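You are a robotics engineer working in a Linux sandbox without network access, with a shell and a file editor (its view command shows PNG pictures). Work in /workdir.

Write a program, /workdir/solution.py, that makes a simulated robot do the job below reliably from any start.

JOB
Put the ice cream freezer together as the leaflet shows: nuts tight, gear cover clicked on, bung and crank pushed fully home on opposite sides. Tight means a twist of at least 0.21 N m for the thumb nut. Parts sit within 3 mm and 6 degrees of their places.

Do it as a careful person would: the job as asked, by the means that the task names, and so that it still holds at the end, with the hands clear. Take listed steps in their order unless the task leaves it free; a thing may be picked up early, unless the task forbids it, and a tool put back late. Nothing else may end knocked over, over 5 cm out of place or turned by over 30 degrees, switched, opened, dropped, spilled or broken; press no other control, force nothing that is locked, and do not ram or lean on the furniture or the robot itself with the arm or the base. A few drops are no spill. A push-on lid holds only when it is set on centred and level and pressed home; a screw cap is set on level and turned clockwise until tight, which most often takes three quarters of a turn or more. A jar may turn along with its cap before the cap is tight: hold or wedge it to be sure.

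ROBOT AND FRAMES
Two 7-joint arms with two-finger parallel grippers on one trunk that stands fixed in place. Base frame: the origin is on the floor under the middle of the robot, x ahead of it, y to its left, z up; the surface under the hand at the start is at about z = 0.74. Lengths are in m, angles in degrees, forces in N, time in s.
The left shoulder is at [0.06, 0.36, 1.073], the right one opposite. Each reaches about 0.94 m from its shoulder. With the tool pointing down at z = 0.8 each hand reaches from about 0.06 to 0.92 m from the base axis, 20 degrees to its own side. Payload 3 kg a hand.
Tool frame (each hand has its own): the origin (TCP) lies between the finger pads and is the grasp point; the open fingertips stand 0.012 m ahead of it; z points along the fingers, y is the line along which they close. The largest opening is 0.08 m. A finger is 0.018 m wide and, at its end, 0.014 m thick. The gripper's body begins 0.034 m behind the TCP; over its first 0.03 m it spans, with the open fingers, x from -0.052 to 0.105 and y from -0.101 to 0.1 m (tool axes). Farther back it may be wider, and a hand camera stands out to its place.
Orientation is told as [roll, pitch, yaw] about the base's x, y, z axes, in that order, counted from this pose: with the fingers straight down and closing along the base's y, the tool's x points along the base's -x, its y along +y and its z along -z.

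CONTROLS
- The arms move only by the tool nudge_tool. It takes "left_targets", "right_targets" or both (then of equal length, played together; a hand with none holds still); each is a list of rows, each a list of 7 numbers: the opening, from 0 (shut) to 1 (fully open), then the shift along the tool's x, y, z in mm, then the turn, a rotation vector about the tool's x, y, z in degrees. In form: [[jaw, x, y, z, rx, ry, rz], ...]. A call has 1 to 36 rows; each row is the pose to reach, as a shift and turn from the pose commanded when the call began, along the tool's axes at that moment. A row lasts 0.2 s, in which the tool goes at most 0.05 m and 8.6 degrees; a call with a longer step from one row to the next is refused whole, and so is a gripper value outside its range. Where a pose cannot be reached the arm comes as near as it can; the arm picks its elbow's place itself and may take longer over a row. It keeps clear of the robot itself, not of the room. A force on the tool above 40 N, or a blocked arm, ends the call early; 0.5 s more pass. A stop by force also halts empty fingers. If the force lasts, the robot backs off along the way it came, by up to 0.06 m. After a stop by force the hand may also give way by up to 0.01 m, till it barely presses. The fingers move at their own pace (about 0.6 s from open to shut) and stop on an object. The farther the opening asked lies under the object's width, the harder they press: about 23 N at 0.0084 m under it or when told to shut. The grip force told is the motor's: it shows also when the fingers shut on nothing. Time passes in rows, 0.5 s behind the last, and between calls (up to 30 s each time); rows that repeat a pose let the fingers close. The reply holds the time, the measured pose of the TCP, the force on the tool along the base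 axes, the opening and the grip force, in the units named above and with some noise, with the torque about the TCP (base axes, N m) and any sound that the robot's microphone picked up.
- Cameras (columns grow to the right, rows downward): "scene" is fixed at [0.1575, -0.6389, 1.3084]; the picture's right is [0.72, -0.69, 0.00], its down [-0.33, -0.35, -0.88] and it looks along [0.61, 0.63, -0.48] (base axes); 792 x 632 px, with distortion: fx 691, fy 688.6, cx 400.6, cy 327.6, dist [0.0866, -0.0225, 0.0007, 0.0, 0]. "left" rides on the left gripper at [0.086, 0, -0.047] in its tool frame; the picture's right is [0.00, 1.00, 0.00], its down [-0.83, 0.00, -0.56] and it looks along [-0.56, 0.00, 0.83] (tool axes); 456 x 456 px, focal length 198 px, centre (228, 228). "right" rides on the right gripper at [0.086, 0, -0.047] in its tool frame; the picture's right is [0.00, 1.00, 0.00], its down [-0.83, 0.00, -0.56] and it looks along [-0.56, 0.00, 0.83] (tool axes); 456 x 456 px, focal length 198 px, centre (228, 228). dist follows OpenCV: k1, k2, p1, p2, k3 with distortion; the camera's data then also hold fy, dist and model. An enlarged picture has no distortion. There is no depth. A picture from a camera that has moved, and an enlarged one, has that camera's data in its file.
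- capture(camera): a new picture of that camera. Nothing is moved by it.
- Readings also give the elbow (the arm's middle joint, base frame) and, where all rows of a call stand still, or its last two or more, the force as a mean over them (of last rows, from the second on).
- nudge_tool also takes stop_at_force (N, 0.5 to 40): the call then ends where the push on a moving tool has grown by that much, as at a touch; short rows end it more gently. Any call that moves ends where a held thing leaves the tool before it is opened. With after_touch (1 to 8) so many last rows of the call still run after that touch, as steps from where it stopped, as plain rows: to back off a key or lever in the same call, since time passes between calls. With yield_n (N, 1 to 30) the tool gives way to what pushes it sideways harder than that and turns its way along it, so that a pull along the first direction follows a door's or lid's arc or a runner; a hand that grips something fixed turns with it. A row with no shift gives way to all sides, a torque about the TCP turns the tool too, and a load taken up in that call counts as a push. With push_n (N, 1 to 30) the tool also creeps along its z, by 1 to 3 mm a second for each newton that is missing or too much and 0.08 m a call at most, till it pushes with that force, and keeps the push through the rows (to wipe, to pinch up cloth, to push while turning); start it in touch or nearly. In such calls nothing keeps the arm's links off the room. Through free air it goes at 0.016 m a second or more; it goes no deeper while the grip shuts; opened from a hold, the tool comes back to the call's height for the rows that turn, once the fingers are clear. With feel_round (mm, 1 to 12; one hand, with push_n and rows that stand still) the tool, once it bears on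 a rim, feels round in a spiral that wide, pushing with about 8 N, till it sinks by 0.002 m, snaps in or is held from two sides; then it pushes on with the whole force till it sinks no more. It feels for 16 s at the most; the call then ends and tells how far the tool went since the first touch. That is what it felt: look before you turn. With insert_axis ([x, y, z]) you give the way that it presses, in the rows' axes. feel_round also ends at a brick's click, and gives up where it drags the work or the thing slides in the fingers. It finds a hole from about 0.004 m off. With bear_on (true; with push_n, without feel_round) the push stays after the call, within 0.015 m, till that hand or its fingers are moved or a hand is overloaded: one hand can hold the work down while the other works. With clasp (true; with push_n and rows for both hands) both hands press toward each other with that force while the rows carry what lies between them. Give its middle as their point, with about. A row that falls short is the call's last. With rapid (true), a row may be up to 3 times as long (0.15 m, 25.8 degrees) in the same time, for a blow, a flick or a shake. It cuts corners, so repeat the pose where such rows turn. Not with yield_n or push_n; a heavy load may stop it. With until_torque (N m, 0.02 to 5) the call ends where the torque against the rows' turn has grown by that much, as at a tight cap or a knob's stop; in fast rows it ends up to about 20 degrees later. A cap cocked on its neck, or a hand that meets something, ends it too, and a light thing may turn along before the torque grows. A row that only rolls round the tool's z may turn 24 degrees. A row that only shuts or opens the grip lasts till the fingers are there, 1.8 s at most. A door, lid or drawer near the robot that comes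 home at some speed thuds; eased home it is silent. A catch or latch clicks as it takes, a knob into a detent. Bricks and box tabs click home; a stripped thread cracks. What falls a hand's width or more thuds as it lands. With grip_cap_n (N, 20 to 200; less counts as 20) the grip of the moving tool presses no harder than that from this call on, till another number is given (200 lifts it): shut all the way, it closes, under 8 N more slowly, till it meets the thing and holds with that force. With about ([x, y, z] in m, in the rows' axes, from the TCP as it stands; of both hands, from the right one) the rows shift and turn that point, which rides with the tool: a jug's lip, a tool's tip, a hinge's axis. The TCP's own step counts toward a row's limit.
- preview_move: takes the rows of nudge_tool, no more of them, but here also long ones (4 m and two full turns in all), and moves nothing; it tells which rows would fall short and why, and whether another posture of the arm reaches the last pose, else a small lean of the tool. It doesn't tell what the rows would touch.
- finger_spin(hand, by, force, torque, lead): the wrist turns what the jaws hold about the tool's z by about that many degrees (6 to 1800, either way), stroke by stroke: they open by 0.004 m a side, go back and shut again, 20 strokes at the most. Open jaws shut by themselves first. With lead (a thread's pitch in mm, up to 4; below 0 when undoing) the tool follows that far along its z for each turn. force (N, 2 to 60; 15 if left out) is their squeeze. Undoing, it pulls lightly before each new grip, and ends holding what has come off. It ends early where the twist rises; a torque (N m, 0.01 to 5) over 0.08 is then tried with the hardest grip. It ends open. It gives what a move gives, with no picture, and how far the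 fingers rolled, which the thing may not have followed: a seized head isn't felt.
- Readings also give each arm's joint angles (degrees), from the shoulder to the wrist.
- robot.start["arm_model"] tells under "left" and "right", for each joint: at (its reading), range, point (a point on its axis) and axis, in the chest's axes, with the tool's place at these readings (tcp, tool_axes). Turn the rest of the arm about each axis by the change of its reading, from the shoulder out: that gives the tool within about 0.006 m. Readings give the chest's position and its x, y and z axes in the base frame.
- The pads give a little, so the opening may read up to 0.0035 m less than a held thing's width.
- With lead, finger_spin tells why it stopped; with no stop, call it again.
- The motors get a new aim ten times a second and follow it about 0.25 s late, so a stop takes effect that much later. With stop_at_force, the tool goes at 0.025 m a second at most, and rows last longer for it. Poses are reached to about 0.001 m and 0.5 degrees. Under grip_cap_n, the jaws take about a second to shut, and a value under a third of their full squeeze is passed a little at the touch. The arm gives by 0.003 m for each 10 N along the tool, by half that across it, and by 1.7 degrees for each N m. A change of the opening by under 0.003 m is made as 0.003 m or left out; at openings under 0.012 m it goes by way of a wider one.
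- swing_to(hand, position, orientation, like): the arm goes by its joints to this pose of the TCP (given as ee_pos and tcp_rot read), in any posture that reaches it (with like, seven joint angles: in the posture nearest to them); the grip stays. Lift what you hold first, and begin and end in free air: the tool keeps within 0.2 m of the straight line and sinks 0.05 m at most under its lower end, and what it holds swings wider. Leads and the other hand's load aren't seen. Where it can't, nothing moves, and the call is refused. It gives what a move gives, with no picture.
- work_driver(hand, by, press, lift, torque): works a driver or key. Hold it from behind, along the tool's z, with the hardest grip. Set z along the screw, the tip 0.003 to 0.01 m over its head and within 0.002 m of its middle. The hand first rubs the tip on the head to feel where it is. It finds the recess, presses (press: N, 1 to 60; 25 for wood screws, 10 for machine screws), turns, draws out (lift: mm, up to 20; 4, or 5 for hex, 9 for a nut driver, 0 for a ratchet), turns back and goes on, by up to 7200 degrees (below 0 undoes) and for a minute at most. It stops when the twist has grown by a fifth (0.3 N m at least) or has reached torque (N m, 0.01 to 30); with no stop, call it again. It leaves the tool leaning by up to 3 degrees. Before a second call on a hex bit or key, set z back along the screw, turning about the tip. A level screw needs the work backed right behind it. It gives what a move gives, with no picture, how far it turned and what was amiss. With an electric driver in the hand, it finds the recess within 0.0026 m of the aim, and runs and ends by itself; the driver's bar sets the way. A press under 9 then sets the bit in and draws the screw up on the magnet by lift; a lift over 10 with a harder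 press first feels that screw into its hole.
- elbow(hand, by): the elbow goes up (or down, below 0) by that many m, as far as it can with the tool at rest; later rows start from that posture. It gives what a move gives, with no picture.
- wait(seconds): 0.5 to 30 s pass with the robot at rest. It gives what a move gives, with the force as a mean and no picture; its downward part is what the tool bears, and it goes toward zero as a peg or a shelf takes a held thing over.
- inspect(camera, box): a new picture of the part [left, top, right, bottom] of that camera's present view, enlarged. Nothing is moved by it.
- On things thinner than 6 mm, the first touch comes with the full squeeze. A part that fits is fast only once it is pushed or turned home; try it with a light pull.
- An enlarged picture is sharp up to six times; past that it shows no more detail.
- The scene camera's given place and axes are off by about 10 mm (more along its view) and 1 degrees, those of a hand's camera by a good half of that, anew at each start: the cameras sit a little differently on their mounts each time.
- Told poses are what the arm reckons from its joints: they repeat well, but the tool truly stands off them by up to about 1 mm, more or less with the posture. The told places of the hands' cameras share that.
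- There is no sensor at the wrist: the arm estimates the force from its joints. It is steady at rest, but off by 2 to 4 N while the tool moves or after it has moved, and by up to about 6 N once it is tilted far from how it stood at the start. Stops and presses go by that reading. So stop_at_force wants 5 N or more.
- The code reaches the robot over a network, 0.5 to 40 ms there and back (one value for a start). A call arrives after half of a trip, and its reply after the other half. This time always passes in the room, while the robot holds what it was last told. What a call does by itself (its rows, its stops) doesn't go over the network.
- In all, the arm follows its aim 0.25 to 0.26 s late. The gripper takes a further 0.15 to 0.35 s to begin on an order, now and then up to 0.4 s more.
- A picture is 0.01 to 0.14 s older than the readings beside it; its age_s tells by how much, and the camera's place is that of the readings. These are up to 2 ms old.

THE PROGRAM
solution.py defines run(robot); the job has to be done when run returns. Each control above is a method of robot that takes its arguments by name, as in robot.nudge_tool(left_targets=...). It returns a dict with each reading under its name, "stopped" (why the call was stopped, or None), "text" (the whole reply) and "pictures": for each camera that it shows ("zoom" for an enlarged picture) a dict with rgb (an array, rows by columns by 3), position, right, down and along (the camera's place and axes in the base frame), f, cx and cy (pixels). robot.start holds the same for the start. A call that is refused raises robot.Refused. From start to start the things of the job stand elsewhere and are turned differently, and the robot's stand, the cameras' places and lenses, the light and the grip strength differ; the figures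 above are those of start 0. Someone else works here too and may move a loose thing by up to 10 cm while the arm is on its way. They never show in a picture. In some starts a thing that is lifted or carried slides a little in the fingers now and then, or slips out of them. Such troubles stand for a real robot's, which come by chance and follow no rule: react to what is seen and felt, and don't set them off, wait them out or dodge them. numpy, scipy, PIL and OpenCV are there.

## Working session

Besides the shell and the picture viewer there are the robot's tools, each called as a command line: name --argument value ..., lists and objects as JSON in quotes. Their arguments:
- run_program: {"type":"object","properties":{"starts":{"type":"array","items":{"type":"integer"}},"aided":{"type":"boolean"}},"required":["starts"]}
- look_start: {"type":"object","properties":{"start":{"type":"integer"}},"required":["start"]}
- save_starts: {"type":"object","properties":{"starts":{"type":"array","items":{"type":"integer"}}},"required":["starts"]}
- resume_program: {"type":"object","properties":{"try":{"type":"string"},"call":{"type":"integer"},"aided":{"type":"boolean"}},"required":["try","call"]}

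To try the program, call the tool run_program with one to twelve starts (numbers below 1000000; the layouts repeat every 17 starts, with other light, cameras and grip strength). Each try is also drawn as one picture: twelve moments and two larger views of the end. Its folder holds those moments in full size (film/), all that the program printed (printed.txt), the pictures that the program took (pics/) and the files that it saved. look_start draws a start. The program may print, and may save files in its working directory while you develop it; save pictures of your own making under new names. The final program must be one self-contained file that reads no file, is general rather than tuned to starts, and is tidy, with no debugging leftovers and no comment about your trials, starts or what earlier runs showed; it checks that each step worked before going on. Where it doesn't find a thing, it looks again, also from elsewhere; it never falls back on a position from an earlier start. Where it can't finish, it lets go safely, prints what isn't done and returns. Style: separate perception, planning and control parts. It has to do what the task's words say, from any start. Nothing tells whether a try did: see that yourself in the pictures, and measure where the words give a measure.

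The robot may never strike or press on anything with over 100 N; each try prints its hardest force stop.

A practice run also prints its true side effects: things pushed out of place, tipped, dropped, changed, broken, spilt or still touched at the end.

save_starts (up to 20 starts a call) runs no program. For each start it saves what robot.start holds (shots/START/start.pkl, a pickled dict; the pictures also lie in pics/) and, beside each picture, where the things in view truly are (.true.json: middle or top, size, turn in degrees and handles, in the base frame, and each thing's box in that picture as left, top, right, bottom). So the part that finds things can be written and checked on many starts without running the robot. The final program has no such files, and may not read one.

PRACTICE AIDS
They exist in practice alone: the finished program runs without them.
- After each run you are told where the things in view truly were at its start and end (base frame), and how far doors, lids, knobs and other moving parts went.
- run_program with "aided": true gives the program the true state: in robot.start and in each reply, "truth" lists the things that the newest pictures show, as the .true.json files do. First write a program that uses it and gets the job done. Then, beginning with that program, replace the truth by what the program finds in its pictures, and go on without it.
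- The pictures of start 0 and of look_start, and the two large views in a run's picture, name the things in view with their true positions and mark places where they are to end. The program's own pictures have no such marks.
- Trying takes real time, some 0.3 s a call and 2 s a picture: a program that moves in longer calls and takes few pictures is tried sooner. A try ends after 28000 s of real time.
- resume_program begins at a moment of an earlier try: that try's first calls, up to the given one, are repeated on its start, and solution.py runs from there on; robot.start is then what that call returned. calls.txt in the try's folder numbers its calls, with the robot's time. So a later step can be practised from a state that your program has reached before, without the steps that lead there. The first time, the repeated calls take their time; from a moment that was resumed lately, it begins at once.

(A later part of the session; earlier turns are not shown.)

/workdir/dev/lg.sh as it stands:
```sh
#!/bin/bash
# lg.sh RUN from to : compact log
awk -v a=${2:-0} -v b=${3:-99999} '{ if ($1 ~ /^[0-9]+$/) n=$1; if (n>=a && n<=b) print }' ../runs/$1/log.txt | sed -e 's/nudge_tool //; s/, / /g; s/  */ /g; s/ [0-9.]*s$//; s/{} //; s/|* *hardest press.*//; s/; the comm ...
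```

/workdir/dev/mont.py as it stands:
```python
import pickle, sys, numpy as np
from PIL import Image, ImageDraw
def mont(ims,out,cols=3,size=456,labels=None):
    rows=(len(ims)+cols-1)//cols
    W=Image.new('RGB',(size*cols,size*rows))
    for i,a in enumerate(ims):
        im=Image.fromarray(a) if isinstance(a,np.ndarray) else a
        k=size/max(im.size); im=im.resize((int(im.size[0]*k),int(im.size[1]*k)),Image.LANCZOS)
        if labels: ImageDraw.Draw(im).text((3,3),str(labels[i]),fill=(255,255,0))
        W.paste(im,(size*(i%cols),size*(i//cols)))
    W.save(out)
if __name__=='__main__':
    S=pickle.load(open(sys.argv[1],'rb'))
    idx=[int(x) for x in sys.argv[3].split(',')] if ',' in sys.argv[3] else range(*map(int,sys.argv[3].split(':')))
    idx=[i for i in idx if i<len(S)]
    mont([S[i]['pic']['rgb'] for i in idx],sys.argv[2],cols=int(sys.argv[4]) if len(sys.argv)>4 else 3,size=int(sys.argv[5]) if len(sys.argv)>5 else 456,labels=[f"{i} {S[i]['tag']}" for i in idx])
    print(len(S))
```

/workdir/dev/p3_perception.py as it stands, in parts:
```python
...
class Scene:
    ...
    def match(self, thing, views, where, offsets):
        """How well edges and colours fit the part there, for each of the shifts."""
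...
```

```bash
cd /workdir/dev; ./lg.sh 033_start53 240 354 200 | grep -v checkpoint | grep '^#'; echo; ./lg.sh 033_start55 150 500 200 | grep -v checkpoint | grep -E '^##|agree (tub|dasher|gear|second nut)'
```

```text
## [242] release frame [-0.6 0.2 0.2] rot [-0. 0.1 0.1]
# agree tub [0.88 0.73] [673.7 52.5 740.3] rot [ 0. 0. -134.8] v78
# agree frame [0.85 0.75] tub [ -0.3 0.2 177.9] rot [-0. 0.1 0.2] v80
## [248] DONE frame [ -0.3 0.2 177.9] rot [-0. 0.1 0.2] short -0.1 clicks 0
## [248] grip first nut right [ 610. -120.4 753.5] rot [-180. -0. -75.]
# agree first nut [0.96 0.93] [ 609. -120.2 740. ] rot [-0. -0. 0.] v82
# agree first nut [0.95 0.95] right [-0.4 0.1 13.5] rot [179.8 -0.3 -75.3] v83
# agree first nut [0.98 0.96] right [-0.1 0.3 13.2] rot [179.7 -0.2 -75.3] v84
# agree tub [0.91 0.83] [674.2 51.6 740.6] rot [ 0.1 -0.1 -134.7] v86
# agree first stud [0.97 0. ] tub [ 0. 104.3 0.1] rot [-0. 0. -0.] v88
# agree first nut [0.97 0.96] right [-0.7 0.3 13. ] rot [179.9 -0.2 -75.3] v90
# agree tub [0.88 0.76] [674.1 51.7 740.8] rot [ 0.2 -0. -134.7] v92
# agree first stud [0.93 0. ] tub [ 0. 104.4 0.2] rot [-0. 0. -0.] v94
## [268] FEEL first nut [-0.2 -0.7 9.4] rot [ 0.3 -0.3 165. ]
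## [270] release first nut [ 0.2 -1.4 4.9] rot [ 0.2 -0. 165. ]
# agree first nut [0.96 0.93] tub [ -0.4 103.7 192.5] rot [ 0.2 -0. 165. ] v96
# agree first nut [0.96 0.93] tub [ 0.9 104.8 193.2] rot [ 0.2 -0. 165. ] v97
## [298] twists [-0.29 -0.42 -0.32 -0.32 -0.24 -0.21 -0.27 -0.19 -0.17 -0.01] False
## [323] twists [-0.29 0.17 -0.06 -0.1 -0.15 -0.35 -0.26 -0.07 -0.05 0.1 ] False
## [328] TROUBLE the first nut is not where it should be ['_run_code' 'fit' 'secure' 'tighten' 'lose']
# agree tub [0.54 0.74] [667.7 25.9 740.7] rot [ 0.1 0.2 -143.6] v98
# agree first nut [0.47 0.69] NO tub [ 1.8 105. 187.8] rot [-0. 0. 0.] v100
## [339] find first nut 2 None 
## [341] find first nut 3 [1040.2 -313.7 740. ] rot [-0. -0. 0.] [0.43 0.5 ]
## [341] grip tub right [728.6 -57.9 919.9] rot [-179.8 -0.1 -53.6]
# agree tub [0.74 0.84] [666.5 26.7 740. ] rot [ 0. 0. -151.5] v106
# agree tub [0.69 0.8 ] [674.1 49.5 740. ] rot [ 0. 0. -135.2] v107
## [353] TROUBLE no grasp serves for the first nut ['_run_module_as_main' '_run_code' 'fit' 'plan']

# agree dasher [0.92 0.93] left [ 31.3 -1.4 179.9] rot [-169.8 -0.1 90. ] v40
# agree dasher [0.96 0.97] left [ 32.4 -0.4 180.2] rot [-169.3 0.1 90. ] v41
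# agree tub [0.82 0.74] [671.3 52.6 740.3] rot [ 0.1 0. -134. ] v43
## [159] release dasher [ 0. -0.3 -0.1] rot [ 0. 0. 179.9]
# agree tub [0.84 0.87] [671.6 52.5 740.4] rot [ 0.3 0. -134.4] v47
# agree dasher [0.82 0. ] tub [-0.7 -0.5 19.7] rot [ 0. 0. -179.6] v49
## [165] DONE dasher [-0.7 -0.5 19.7] rot [ 0. 0. -179.6] short 1.7 clicks 0
## [165] grip lid left [672.3 329.8 771. ] rot [180. -0. 60.]
# agree tub [0.82 0.83] [671.4 52.6 740.6] rot [ 0.1 0. -134.3] v55
# agree dasher [0.59 0.63] tub [-1.4 -1.2 19.7] rot [ 0. 0. -166.] v57
## [183] release lid [-0.4 0.8 3.4] rot [ -0.1 0.3 -45.4]
# agree tub [0.84 0.89] [671.4 52.5 740.7] rot [ 0.2 -0. -134.2] v59
## [195] DONE lid [ -0.6 -0.9 146.3] rot [ -0.1 0.3 148.6] short 0.3 clicks 0
## [195] grip frame right [ 807.6 -140.2 760. ] rot [180. -0. -91.6]
# agree tub [0.76 0.77] [670.5 51.4 740.9] rot [ 0.1 -0. -134.3] v67
# agree tub [0.81 0.7 ] [670.6 51.3 741.1] rot [ 0.1 0. -134.4] v71
## [217] release frame [-0.2 -0.6 0.3] rot [-0.1 -0.1 -0.2]
# agree tub [0.85 0.7 ] [670.2 51.2 740.7] rot [ 0. -0. -134.4] v73
## [223] DONE frame [ 0.2 -0.9 178.3] rot [-0.1 -0.1 -0.1] short 0.3 clicks 0
## [223] grip first nut right [ 610. -119.4 753.5] rot [180. -0. -75.]
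## [233] TROUBLE the first nut is not where it should be ['fit' 'insert' 'pick_up' 'grip' 'lose']
## [241] find first nut 2 [ 623.6 -181.8 740. ] rot [-0. -0. -0.] [0.91 0.8 ]
## [241] grip first nut right [ 623.6 -181.8 753.5] rot [180. -0. -45.]
# agree tub [0.85 0.8 ] [670.7 50.3 740.7] rot [ 0.1 -0.1 -134.4] v84
# agree tub [0.83 0.75] [670.7 50.1 740.8] rot [ 0.2 -0.1 -134.4] v90
## [261] release first nut [-0.5 -1.8 5.5] rot [ -0.1 -0. 134.9]
## [296] twists [0.67 0.58] True
# agree tub [0.82 0.79] [671.3 49. 740.3] rot [ 0. -0.1 -135.6] v96
## [302] DONE first nut [ -0.4 103.4 188. ] rot [ -0.1 -0. 134.9] short -0.0 clicks 0
## [302] grip second nut left [589.2 320.2 753.5] rot [180. -0. 135.]
# agree second nut [0.96 0.94] [589.4 320. 740. ] rot [-0. -0. -0.] v100
# agree second nut [0.95 0.94] left [ 0.1 -0.6 13.2] rot [-179.8 0.1 134.6] v101
# agree second nut [0.98 0.96] left [ 0.2 -0.5 13.2] rot [179.9 -0.1 134.6] v102
# agree tub [0.85 0.83] [671.4 51.8 740.8] rot [ -0. 0. -135.5] v104
# agree second nut [0.97 0.96] left [ 0.1 -0.4 13. ] rot [-179.9 -0. 134.6] v108
# agree tub [0.84 0.81] [671.6 51.6 741.2] rot [ 0.1 0. -135.5] v110
## [323] release second nut [0.4 0.1 5.6] rot [ 0.2 0. 135.1]
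# agree second nut [0.96 0.93] tub [ 0.4 -104.2 193.2] rot [ 0.2 0. 135.1] v114
# agree second nut [0.96 0.91] tub [ -0.7 -104.1 193.2] rot [ 0.2 0. 135.1] v115
## [354] twists [-0.04 0.03 -0.01 0.07 0.01 0.03 -0.02 -0.09 -0.16 0.06] False
## [373] twists [0.27 0.19 0.19 0.49 0.46 0.54 0.47] True
# agree tub [0.85 0.86] [672.7 51.4 740.9] rot [ -0.2 0.1 -136.9] v116
# agree second nut [0.89 0.9 ] tub [ -1.6 -103.3 190.6] rot [ 0.2 0. 135.1] v118
## [379] TROUBLE the second nut is not home ['_run_module_as_main' '_run_code' 'fit' 'verify']
# agree second nut [0.96 0.93] tub [ 0.4 -105.3 187.2] rot [ 0.2 0. 135.1] v120
# agree second nut [0.92 0.92] tub [ 0.1 -105.3 186.6] rot [ 0.2 0. 135.1] v121
## [395] twists [0.52 0.46 0.36] True
# agree tub [0.85 0.72] [670.7 51.2 740.8] rot [ -0.3 0. -141.5] v122
# agree second nut [0.91 0.96] tub [ -0.9 -104.6 186.7] rot [ 0.2 0. 135.1] v124
## [401] DONE second nut [ -0.9 -104.6 186.7] rot [ 0.2 0. 135.1] short -1.2 clicks 0
## [401] grip gear left [702.9 479.1 763. ] rot [-180. -0. 102.]
# agree gear [0.93 0.91] [701.7 479. 740. ] rot [-0. 0. 16.5] v126
# agree gear [0.95 0.94] left [ 0.1 -0.1 22.7] rot [-179.7 0.2 89.9] v127
# agree gear [0.91 0.96] left [ 1. 0.5 22.7] rot [-179.6 0.2 90.3] v128
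# agree tub [0.81 0.76] [671.1 52. 740.4] rot [ -0.3 0.1 -142. ] v130
# agree dasher [0.83 0. ] tub [-2.2 -1. 19.7] rot [ 0. 0. -173.5] v132
## [418] release gear [-1.1 0. 1.5] rot [ -0.2 -0. -90.3]
# agree tub [0.78 0.73] [670.9 51.5 740.3] rot [ -0.3 0.1 -141.8] v134
# agree gear [0.88 0.92] tub [ -1.6 -0.7 188.5] rot [-0.2 -0. 96.3] v136
## [424] DONE gear [ -1.6 -0.7 188.5] rot [-0.2 -0. 96.3] short 0.5 clicks 0
## [424] grip cover right [ 922.1 -298. 782. ] rot [-180. 32. -180.]
# agree tub [0.8 0.71] [669.4 51. 740.8] rot [ -0.4 0. -141.6] v142
## [441] release cover [-0.9 0.1 1.9] rot [ 0.2 -0.1 134.8]
# agree tub [0.83 0.76] [670.2 50.9 740.8] rot [ -0.4 0.1 -141.8] v146
## [453] DONE cover [ -0.4 -0.6 195.2] rot [ 0.2 -0.1 135. ] short 0.2 clicks 1
# agree tub [0.92 0.8 ] [671.1 51.3 740. ] rot [ -0.1 0.1 -141.7] v150
## [459] grip crank right [ 688. -254.9 755. ] rot [ 180. 0. -100.2]
# agree tub [0.88 0.82] [670.3 46.5 740.2] rot [ 0.1 -0.1 -141.6] v155
# agree tub [0.84 0.85] [670.6 46.5 740.4] rot [ 0.1 -0. -141.5] v161
## [479] release crank [15.6 0.3 0.2] rot [-0.2 0.3 -0.1]
# agree tub [0.8 0.72] [675.9 54.7 740.8] rot [ -0.1 -0.1 -140.8] v165
## [495] DONE crank [105.9 -0.8 199.1] rot [-0.2 0.3 0.9] short -1.1 clicks 0
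## [499] real s 1441
```

```bash
cd /workdir/dev; ./lg.sh 033_start53 270 329 205 | grep -v checkpoint | sed 's/F \[[^]]*\]//' | cut -c1-175; python3 - <<'E'
from mont import mont
from PIL import Image
fs=['../runs/033_start52/v%03d.jpg'%i for i in (84,87,88,96,101,102)]+['../runs/033_start53/v%03d.jpg'%i for i in (97,98,99,101)]+['../runs/033_start55/v%03d.jpg'%i for i in (50,58)]
mont([Image.open(f) for f in fs],'/tmp/a.png',4,330)
E
```

```text
270 right 8 [0.0 1.4 0.7 11.9 -0.2 0.2 0.1] {'stop_at_force': 15.0} -> [0.7478 -0.0212 0.9471] [-0.3 0.0 135.0]  gap 0.0255 24 t 517.7 stopped in row 8 (right hand): FORCE
## [270] release first nut [ 0.2 -1.4 4.9] rot [ 0.2 -0. 165. ]
271 right 2 [0.5 0.0 0.0 0.0 0.0 0.0 0.0] -> [0.7489 -0.0224 0.9469] [-0.3 0.0 135.1]  gap 0.0406 0 t 518.8
272 right 2 [0.5 0.0 -0.1 -15.0 0.0 0.0 0.0] -> [0.7488 -0.0225 0.9623] [-0.3 0.0 135.0]  gap 0.0406 0 t 519.7
273 right 2 [0.5 0.0 -0.1 -25.0 0.0 0.0 0.0] -> [0.7485 -0.0225 0.987] [-0.3 0.0 135.0]  gap 0.0406 0 t 520.7
274 right 1 [0.4 -2.1 -0.2 12.9 -0.3 0.0 0.0] {'stop_at_force': 15} -> [0.7475 -0.0203 0.9741] [0.1 0.5 135.0]  gap 0.0356 0 t 521.8
275 right 6 [0.4 0.0 0.0 0.0 0.0 0.0 92.2] -> [0.7478 -0.0201 0.9733] [-0.3 0.4 42.7]  gap 0.0356 0 t 523.6
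# agree first nut [0.96 0.93] tub [ -0.4 103.7 192.5] rot [ 0.2 -0. 165. ] v96
277 right 10 [0.4 0.0 0.0 -0.0 0.0 0.0 -180.0] -> [0.7473 -0.0202 0.9742] [0.4 0.1 -136.8]  gap 0.0356 0 t 526.3
# agree first nut [0.96 0.93] tub [ 0.9 104.8 193.2] rot [ 0.2 -0. 165. ] v97
279 right 7 [0.4 -0.4 0.8 27.7 0.4 -0.1 0.0] {'stop_at_force': 10} -> [0.7476 -0.0214 0.9465] [-0.1 -0.1 -137.1]  gap 0.0356 0 t 528.3
280 right 3 [0.4 0.0 0.0 -0.0 0.0 0.0 -4.8] -> [0.7476 -0.0212 0.946] [0.0 -0.1 -132.0]  gap 0.0356 0 t 529.4
281 right 3 [0.0 0.0 0.0 0.0 0.0 0.0 15.0] -> [0.7474 -0.0207 0.9465] [-0.1 -0.2 -147.1]  gap 0.0255 24 t 531.0
282 right 14 [0.0 0.0 0.0 0.8 0.0 0.0 285.0] {'until_torque': 0.28} -> [0.7476 -0.0212 0.9458] [-0.2 0.0 -72.3]  gap 0.0255 24 t 534.3
283 right 14 [0.4 0.0 0.0 -0.0 0.0 0.0 -284.2] -> [0.7478 -0.0213 0.9456] [0.1 -0.1 -147.9]  gap 0.0356 0 t 538.3
284 right 3 [0.0 0.0 0.0 0.0 0.0 0.0 15.0] -> [0.7476 -0.0211 0.9454] [0.1 -0.2 -163.1]  gap 0.0273 24 t 539.6
285 right 14 [0.0 0.0 0.0 0.8 0.0 0.0 285.0] {'until_torque': 0.28} -> [0.7475 -0.0219 0.9445] [-0.2 0.0 -88.4]  gap 0.0255 24 t 542.9
286 right 15 [0.4 0.0 0.0 -0.0 0.0 0.0 -298.6] -> [0.7482 -0.022 0.9452] [0.1 0.0 -148.8]  gap 0.0356 0 t 546.9
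287 right 3 [0.0 0.0 0.0 0.0 0.0 0.0 15.0] -> [0.7477 -0.0212 0.945] [0.1 0.1 -164.6]  gap 0.0273 24 t 548.2
288 right 14 [0.0 0.0 0.0 0.8 0.0 0.0 285.0] {'until_torque': 0.28} -> [0.7477 -0.0211 0.9448] [0.1 0.0 111.5]  gap 0.0273 24 t 550.5 stopped in row 7 (right hand): the torque
289 right 4 [0.0 0.0 0.0 0.0 0.0 0.0 7.0] -> [0.7478 -0.0211 0.9448] [0.1 0.0 104.5]  gap 0.0273 24 t 551.8
290 right 4 [0.0 0.0 0.0 0.0 0.0 0.0 7.0] -> [0.7478 -0.0211 0.9448] [0.1 -0.1 97.4]  gap 0.0273 24 t 553.2
291 right 4 [0.0 0.0 0.0 0.0 0.0 0.0 7.0] -> [0.7478 -0.0211 0.9448] [0.1 0.0 90.2]  gap 0.0273 24 t 554.5
292 right 4 [0.0 0.0 0.0 0.0 0.0 0.0 7.0] -> [0.7478 -0.0211 0.9448] [0.1 -0.1 83.4]  gap 0.0273 24 t 555.8
293 right 4 [0.0 0.0 0.0 0.0 0.0 0.0 7.0] -> [0.7478 -0.0211 0.9447] [0.1 -0.1 76.3]  gap 0.0273 24 t 557.2
294 right 4 [0.0 0.0 0.0 0.0 0.0 0.0 7.0] -> [0.7478 -0.0211 0.9447] [0.1 -0.1 69.2]  gap 0.0273 24 t 558.5
295 right 4 [0.0 0.0 0.0 0.0 0.0 0.0 7.0] -> [0.7479 -0.0211 0.9447] [0.1 -0.1 62.4]  gap 0.0273 24 t 559.8
296 right 4 [0.0 0.0 0.0 0.0 0.0 0.0 7.0] -> [0.7479 -0.0211 0.9447] [0.1 -0.1 55.3]  gap 0.0273 24 t 561.2
297 right 4 [0.0 0.0 0.0 0.0 0.0 0.0 7.0] -> [0.7479 -0.0211 0.9447] [0.1 -0.1 48.3]  gap 0.0273 24 t 562.5
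298 right 4 [0.0 0.0 0.0 0.0 0.0 0.0 7.0] -> [0.7479 -0.0211 0.9447] [0.1 -0.1 41.4]  gap 0.0273 24 t 563.8
## [298] twists [-0.29 -0.42 -0.32 -0.32 -0.24 -0.21 -0.27 -0.19 -0.17 -0.01] False
299 right 10 [0.4 0.0 0.0 -0.0 0.0 0.0 -176.6] -> [0.7478 -0.0214 0.9446] [-0.1 0.0 -141.8]  gap 0.0364 0 t 566.9
300 right 3 [0.0 0.0 0.0 0.0 0.0 0.0 15.0] -> [0.7476 -0.0213 0.9453] [-0.1 0.0 -157.2]  gap 0.0276 24 t 568.5
301 right 14 [0.0 0.0 0.0 0.8 0.0 0.0 285.0] {'until_torque': 0.28} -> [0.7478 -0.0213 0.9445] [0.0 0.1 -82.0]  gap 0.0276 24 t 573.8
302 right 15 [0.4 0.0 0.0 -0.0 0.0 0.0 -293.4] -> [0.7475 -0.0214 0.9435] [-0.2 0.1 -148.7]  gap 0.0364 0 t 577.7
303 right 3 [0.0 0.0 0.0 0.0 0.0 0.0 15.0] -> [0.7474 -0.0211 0.9436] [-0.1 0.0 -164.0]  gap 0.0255 24 t 579.2
304 right 14 [0.0 0.0 0.0 0.8 0.0 0.0 285.0] {'until_torque': 0.28} -> [0.7475 -0.0211 0.943] [0.0 0.1 -88.6]  gap 0.0255 24 t 582.5
305 right 15 [0.4 0.0 0.0 -0.0 0.0 0.0 -299.4] -> [0.7476 -0.021 0.9426] [-0.1 -0.1 -149.1]  gap 0.0356 0 t 586.8
306 right 3 [0.0 0.0 0.0 0.0 0.0 0.0 15.0] -> [0.7478 -0.021 0.9428] [-0.1 -0.1 -164.4]  gap 0.0273 24 t 588.4
307 right 14 [0.0 0.0 0.0 0.8 0.0 0.0 285.0] {'until_torque': 0.28} -> [0.7477 -0.0208 0.9421] [0.1 0.1 -89.1]  gap 0.0273 24 t 593.7
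308 right 15 [0.4 0.0 0.0 -0.0 0.0 0.0 -299.8] -> [0.7478 -0.0213 0.942] [0.1 -0.1 -149.2]  gap 0.0361 0 t 597.6
309 right 3 [0.0 0.0 0.0 0.0 0.0 0.0 15.0] -> [0.7477 -0.0212 0.9422] [0.0 -0.1 -164.5]  gap 0.0273 24 t 599.1
310 right 14 [0.0 0.0 0.0 0.8 0.0 0.0 285.0] {'until_torque': 0.28} -> [0.7476 -0.0211 0.9415] [0.0 0.3 -89.4]  gap 0.0273 24 t 602.5
311 right 15 [0.4 0.0 0.0 -0.0 0.0 0.0 -299.9] -> [0.7479 -0.0206 0.9411] [0.0 -0.1 -148.9]  gap 0.0361 0 t 606.4
312 right 3 [0.0 0.0 0.0 0.0 0.0 0.0 15.0] -> [0.7482 -0.021 0.9411] [0.0 -0.1 -164.8]  gap 0.0255 24 t 608.1
313 right 14 [0.0 0.0 0.0 0.8 0.0 0.0 285.0] {'until_torque': 0.28} -> [0.7477 -0.0211 0.9406] [0.0 -0.1 -11.1]  gap 0.0268 24 t 611.9 stopped in row 13 (right hand): the torq
314 right 4 [0.0 0.0 0.0 0.0 0.0 0.0 7.0] -> [0.7479 -0.0211 0.9406] [0.0 -0.1 -17.8]  gap 0.0257 24 t 613.2
315 right 4 [0.0 0.0 0.0 0.0 0.0 0.0 7.0] -> [0.7477 -0.021 0.9406] [0.0 -0.1 -24.0]  gap 0.0263 24 t 614.5
316 right 4 [0.0 0.0 0.0 0.0 0.0 0.0 7.0] -> [0.7477 -0.021 0.9407] [0.0 -0.1 -31.1]  gap 0.027 24 t 615.9
317 right 4 [0.0 0.0 0.0 0.0 0.0 0.0 7.0] -> [0.7478 -0.021 0.9407] [0.0 -0.1 -38.2]  gap 0.0273 24 t 617.2
318 right 4 [0.0 0.0 0.0 0.0 0.0 0.0 7.0] -> [0.7478 -0.021 0.9407] [0.0 -0.1 -45.5]  gap 0.0276 24 t 618.5
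319 right 4 [0.0 0.0 0.0 0.0 0.0 0.0 7.0] -> [0.7478 -0.021 0.9408] [0.0 -0.1 -52.5]  gap 0.027 25 t 619.9
320 right 4 [0.0 0.0 0.0 0.0 0.0 0.0 7.0] -> [0.7479 -0.021 0.9409] [0.0 -0.1 -59.8]  gap 0.0263 24 t 621.2
321 right 4 [0.0 0.0 0.0 0.0 0.0 0.0 7.0] -> [0.7476 -0.0216 0.9409] [0.0 -0.2 -66.0]  gap 0.0255 24 t 622.5
322 right 4 [0.0 0.0 0.0 0.0 0.0 0.0 7.0] -> [0.7469 -0.0203 0.9409] [0.0 -0.1 -73.4]  gap 0.0265 24 t 624.6
323 right 4 [0.0 0.0 0.0 0.0 0.0 0.0 7.0] -> [0.7473 -0.022 0.9407] [0.0 -0.1 -80.3]  gap 0.0273 24 t 626.0
## [323] twists [-0.29 0.17 -0.06 -0.1 -0.15 -0.35 -0.26 -0.07 -0.05 0.1 ] False
324 right 15 [0.4 0.0 0.0 -0.0 0.0 0.0 -292.4] -> [0.7463 -0.0202 0.9403] [0.2 0.2 -148.2]  gap 0.0361 0 t 630.7
325 right 3 [0.0 0.0 0.0 0.0 0.0 0.0 15.0] -> [0.7474 -0.022 0.9405] [0.0 0.1 -162.8]  gap 0.0265 24 t 632.2
326 right 14 [0.0 0.0 0.0 0.8 0.0 0.0 285.0] {'until_torque': 0.28} -> [0.7468 -0.0206 0.9406] [0.0 -0.1 -88.3]  gap 0.0273 24 t 635.5
327 right 15 [0.4 0.0 0.0 -0.0 0.0 0.0 -299.5] -> [0.7469 -0.0215 0.9396] [0.1 0.2 -148.5]  gap 0.0364 0 t 639.3
328 right 3 [0.0 0.0 0.0 0.0 0.0 0.0 15.0] -> [0.7464 -0.0202 0.939] [0.0 0.1 -163.8]  gap 0.0 17 t 641.0
## [328] TROUBLE the first nut is not where it should be ['_run_code' 'fit' 'secure' 'tighten' 'lose']
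329 wait right 0 {'seconds': 1} -> [0.7467 -0.0203 0.9391] [0.0 0.2 -163.8]  gap 0.0 18 t 642.5
```

View /tmp/a.png

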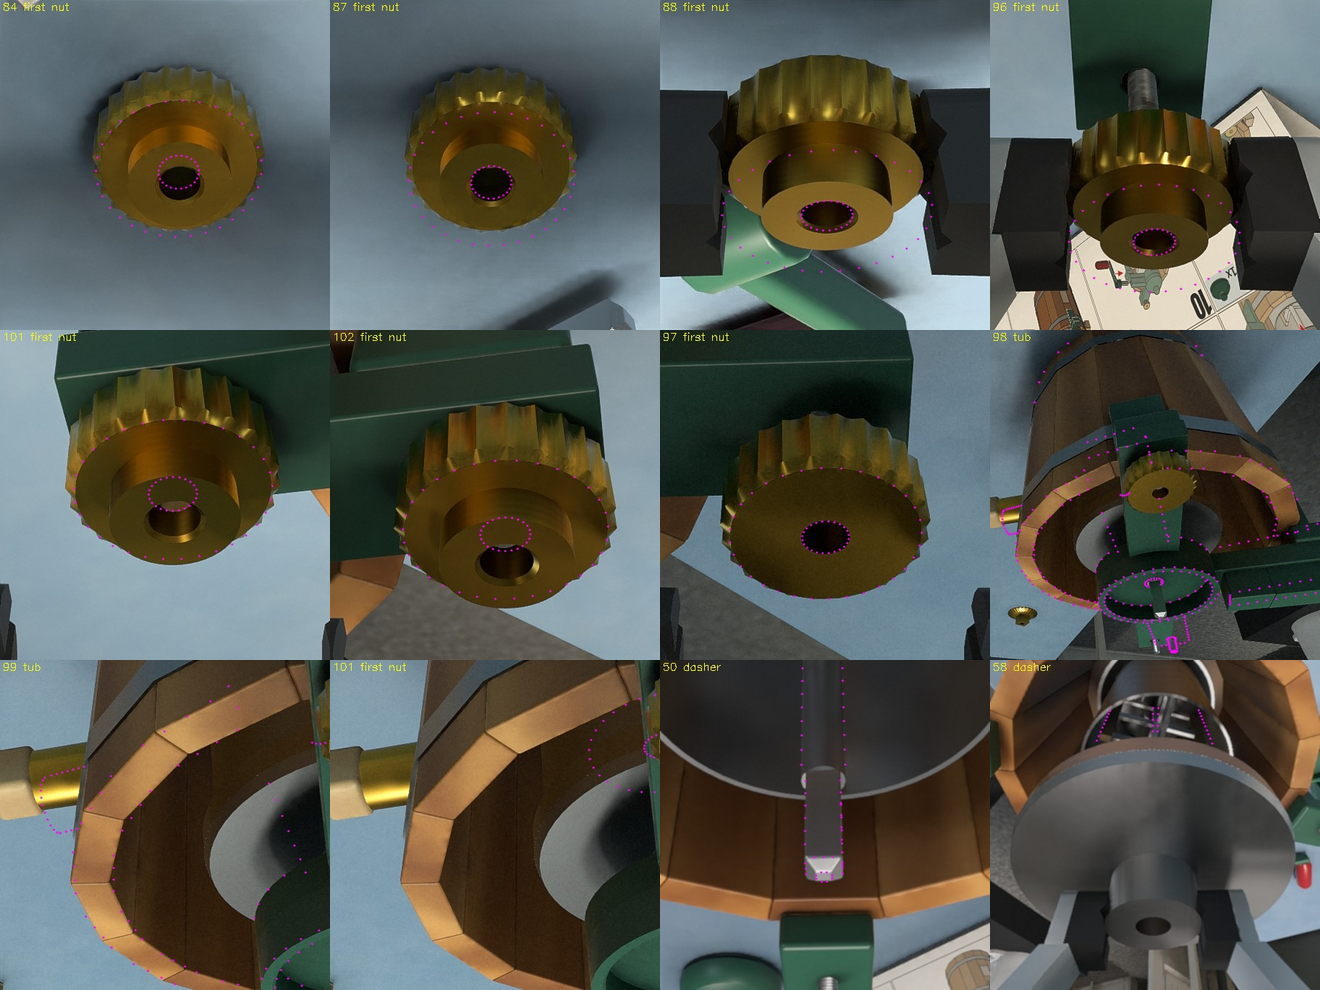

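```bash
cd /workdir/dev; cat > tn.py <<'E'
import re,glob,sys,numpy as np
for f in sorted(sum((glob.glob(f'../runs/{p}*/log.txt') for p in sys.argv[1:]),[])):
    tot=0;out=[];gaps=[];on=False
    for l in open(f):
        if re.match(r'## .*release .* nut',l): tot=0; out=[]; on=True
        m=re.match(r'(\d+) nudge_tool (\w+) (\d+) \[(.*?)\] (\{.*?\}) -> (\[.*?\]) (\[.*?\]) F .* gap (\S+) (\d+)',l)
        if m:
            row=eval('['+m[4]+']'); yaw=eval(m[7])[2]
            if on and row[0]==0 and row[6]>1 and abs(row[1])<1e-6:
                a=row[6]
                if 'until' in m[5] and 'stopped' in l: a=(last-yaw)%360; out.append('T@%d'%(tot+a))
                tot+=a
                if row[6]<12: gaps.append(round(float(m[8])*1000,1)); F=m[9]
            last=yaw
        if 'twists' in l: out.append('%s %s'%(gaps,l.split('twists')[1].strip())); gaps=[]
        if re.match(r'## .*(DONE .* nut|TROUBLE)',l) and on and out: print(f.split('/')[2],F+'N',round(tot),' '.join(out).replace(', ',' '),l[l.index(']')+2:][:22]); out=[]
        if re.match(r'## .*(DONE .* nut)',l): on=False
E
python3 tn.py 031 032 033
```

```text
031_start37 27N 2240 T@2176 [25.6 25.6 25.8 26.0 26.9 27.4 27.4 27.0 26.2] [0.61 0.27 0.39 0.5  0.37 0.34 0.19 0.01 0.02] True DONE first nut [  0.2 
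031_start37 28N 2249 T@2185 [25.6 26.2 27.0 27.4 27.4 26.9 26.0 25.8 26.7] [-0.06  0.49  0.42  0.39  0.23  0.04  0.12  0.55  0.34] True DONE second nut [  -0.
031_start38 32N 2249 T@2186 [25.4 25.8 26.7 27.4 27.4 27.0 26.2 25.6 26.2] [ 0.43  0.58  0.52  0.34  0.29 -0.   -0.09  0.24  0.53] True TROUBLE the first nut 
031_start38 32N 2342 T@2279 [27.0 27.4 27.4 26.7 25.8 25.9 26.7 27.4 27.4] [ 0.37  0.28  0.27  0.11 -0.11  0.54  0.37  0.35  0.18] True DONE first nut [ -2.8 
031_start38 32N 2226 T@1334 [27.2 27.2 27.2 27.2 27.2 27.2 27.2 27.2 27.2] [-0.05  0.03  0.11 -0.05  0.   -0.06  0.06  0.05  0.08] False T@2162 [25.4 25.4 25.4 25.6 26.6 27.2 27.4 27.2 26.6] [ 0.17  0.24  0.44  0.39  0.4   0.28  0.2   0.07 -0.07] True DONE second nut [  -1.
031_start39 32N 2232 T@1867 [26.9 25.4 25.4 25.4 25.4 25.4 25.4 25.4 25.4] [0.17 0.09 0.15 0.15 0.12 0.06 0.16 0.12 0.13] False T@2169 [25.7 25.9 26.9 27.4 27.4 26.9 26.2 25.7 26.4] [ 0.01  0.45  0.4   0.27  0.38  0.12 -0.09  0.5   0.58] True TROUBLE the first nut 
031_start39 32N 2338 T@2275 [26.9 27.4 27.4 26.9 26.2 25.7 25.7 26.2 26.9] [0.31 0.27 0.21 0.05 0.02 0.46 0.42 0.52 0.47] True DONE first nut [  1.2 
031_start39 32N 1961 T@1898 [25.4 25.4 25.4 25.4 25.4 25.4 25.4 25.4 25.4] [0.18 0.3  0.3  0.25 0.19 0.13 0.19 0.12 0.11] True DONE second nut [  -1.
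031_start42 45N 2237 T@2173 [25.4 25.4 25.4 25.4 25.4 25.7 26.4 27.0 27.3] [0.04 0.21 0.25 0.57 0.64 0.46 0.43 0.42 0.06] True DONE first nut [  1.9 
032_start43 38N 2194 T@2165 [25.6 25.6 25.6 26.6] [0.54 0.54 0.83 0.65] True DONE first nut [ -0.5 
032_start43 39N 2201 T@2180 [25.6 25.6 26.6] [0.62 0.6  0.55] True DONE second nut [   0.
032_start47 27N 2210 T@2189 [25.5 25.7 26.6] [0.39 0.55 0.36] True DONE first nut [ -0.7 
032_start47 27N 2187 T@2165 [25.5 26.0 26.8] [0.59 0.46 0.44] True DONE second nut [  -0.
033_start44 24N 2238 T@1800 [25.4 25.4 25.4 25.4 25.4 25.4 25.4 25.4 25.4 25.4] [ 0.03  0.09  0.35  0.15  0.38  0.28  0.11  0.28  0.14 -0.09] False T@2188 [25.4 25.4 25.4 25.4 25.4 25.7 26.7] [0.39 0.19 0.36 0.47 0.63 0.57 0.26] True DONE first nut [ -0.5 
033_start44 24N 2188 T@1260 [27.4 27.4 27.4 27.4 27.4 27.4 27.4 27.4 27.4 27.4] [-0.05 -0.16 -0.01 -0.05 -0.1  -0.02 -0.    0.02 -0.12 -0.14] False T@2072 [25.7 25.7 25.7 25.7 25.7 25.7 25.7 25.7 25.7 25.7] [-0.12 -0.15 -0.09 -0.03 -0.11 -0.02 -0.19 -0.03 -0.05 -0.  ] False T@2173 [25.7 26.7] [0.43 0.27] True DONE second nut [  -0.
033_start50 45N 2204 T@669 [25.4 25.4 25.4 25.4 25.4 25.4 25.4 25.4 25.4 25.4] [ 0.08  0.04  0.03  0.03 -0.08  0.15  0.12  0.    0.03  0.08] False T@1385 [25.4 25.4 25.4 25.4 25.4 25.4 25.4 25.4 25.4 25.4] [ 0.08  0.01  0.12 -0.01  0.25 -0.01  0.07  0.07  0.13  0.11] False T@2183 [25.4 26.2 26.9] [0.52 0.57 0.45] True DONE first nut [ -0.9 
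033_start50 45N 2208 T@1159 [26.9 26.9 26.9 26.9 26.9 26.9 26.9 26.9 26.9 26.9] [-0.14 -0.06 -0.09 -0.01 -0.07 -0.14 -0.06  0.06 -0.02  0.12] False T@1315 [25.4 25.4 25.4 25.4 25.4 25.4 25.4 25.4 25.4 25.4] [-0.06 -0.07 -0.04  0.03 -0.05 -0.08 -0.05 -0.03  0.02  0.05] False T@1751 [25.4 25.4 25.4 25.4 25.4 25.4 25.4 25.4 25.4 25.4] [-0.13 -0.08 -0.06  0.02 -0.09 -0.09 -0.17 -0.22 -0.06 -0.06] False T@2159 [25.4 25.4 25.4 25.4 25.4 25.7 26.6] [-0.25  0.1   0.23  0.48  0.52  0.63  0.5 ] True DONE second nut [  -0.
033_start51 26N 2253 T@2182 [25.7 26.4 27.0 27.4 27.4 26.9 26.0 25.7 26.5 27.2] [-0.13  0.28  0.18  0.19  0.16 -0.1  -0.22  0.4   0.28  0.18] True DONE first nut [ -0.6 
033_start51 26N 2233 T@1579 [27.0 27.0 27.0 27.0 27.0 27.0 27.0 27.0 27.0 27.0] [ 0.04  0.02  0.08  0.08 -0.09 -0.11 -0.07  0.05 -0.11 -0.08] False T@2177 [25.7 25.7 25.7 25.7 25.7 25.7 26.4 27.0] [-0.06  0.08  0.17  0.29  0.2   0.35  0.35  0.08] True DONE second nut [  -1.
033_start53 24N 2575 T@698 [27.3 27.3 27.3 27.3 27.3 27.3 27.3 27.3 27.3 27.3] [-0.29 -0.42 -0.32 -0.32 -0.24 -0.21 -0.27 -0.19 -0.17 -0.01] False T@2190 [25.7 26.3 27.0 27.3 27.6 27.0 26.3 25.5 26.5 27.3] [-0.29  0.17 -0.06 -0.1  -0.15 -0.35 -0.26 -0.07 -0.05  0.1 ] False TROUBLE the first nut 
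033_start55 42N 2210 T@2196 [25.5 26.6] [0.67 0.58] True DONE first nut [ -0.4 
033_start55 43N 2234 T@1016 [26.9 26.9 26.9 26.9 26.9 26.9 26.9 26.9 26.9 26.9] [-0.04  0.03 -0.01  0.07  0.01  0.03 -0.02 -0.09 -0.16  0.06] False T@2184 [25.5 25.5 25.5 25.5 25.5 25.9 26.6] [0.27 0.19 0.19 0.49 0.46 0.54 0.47] True TROUBLE the second nut
033_start55 43N 2276 T@2254 [25.5 26.2 26.9] [0.52 0.46 0.36] True DONE second nut [  -0.
```

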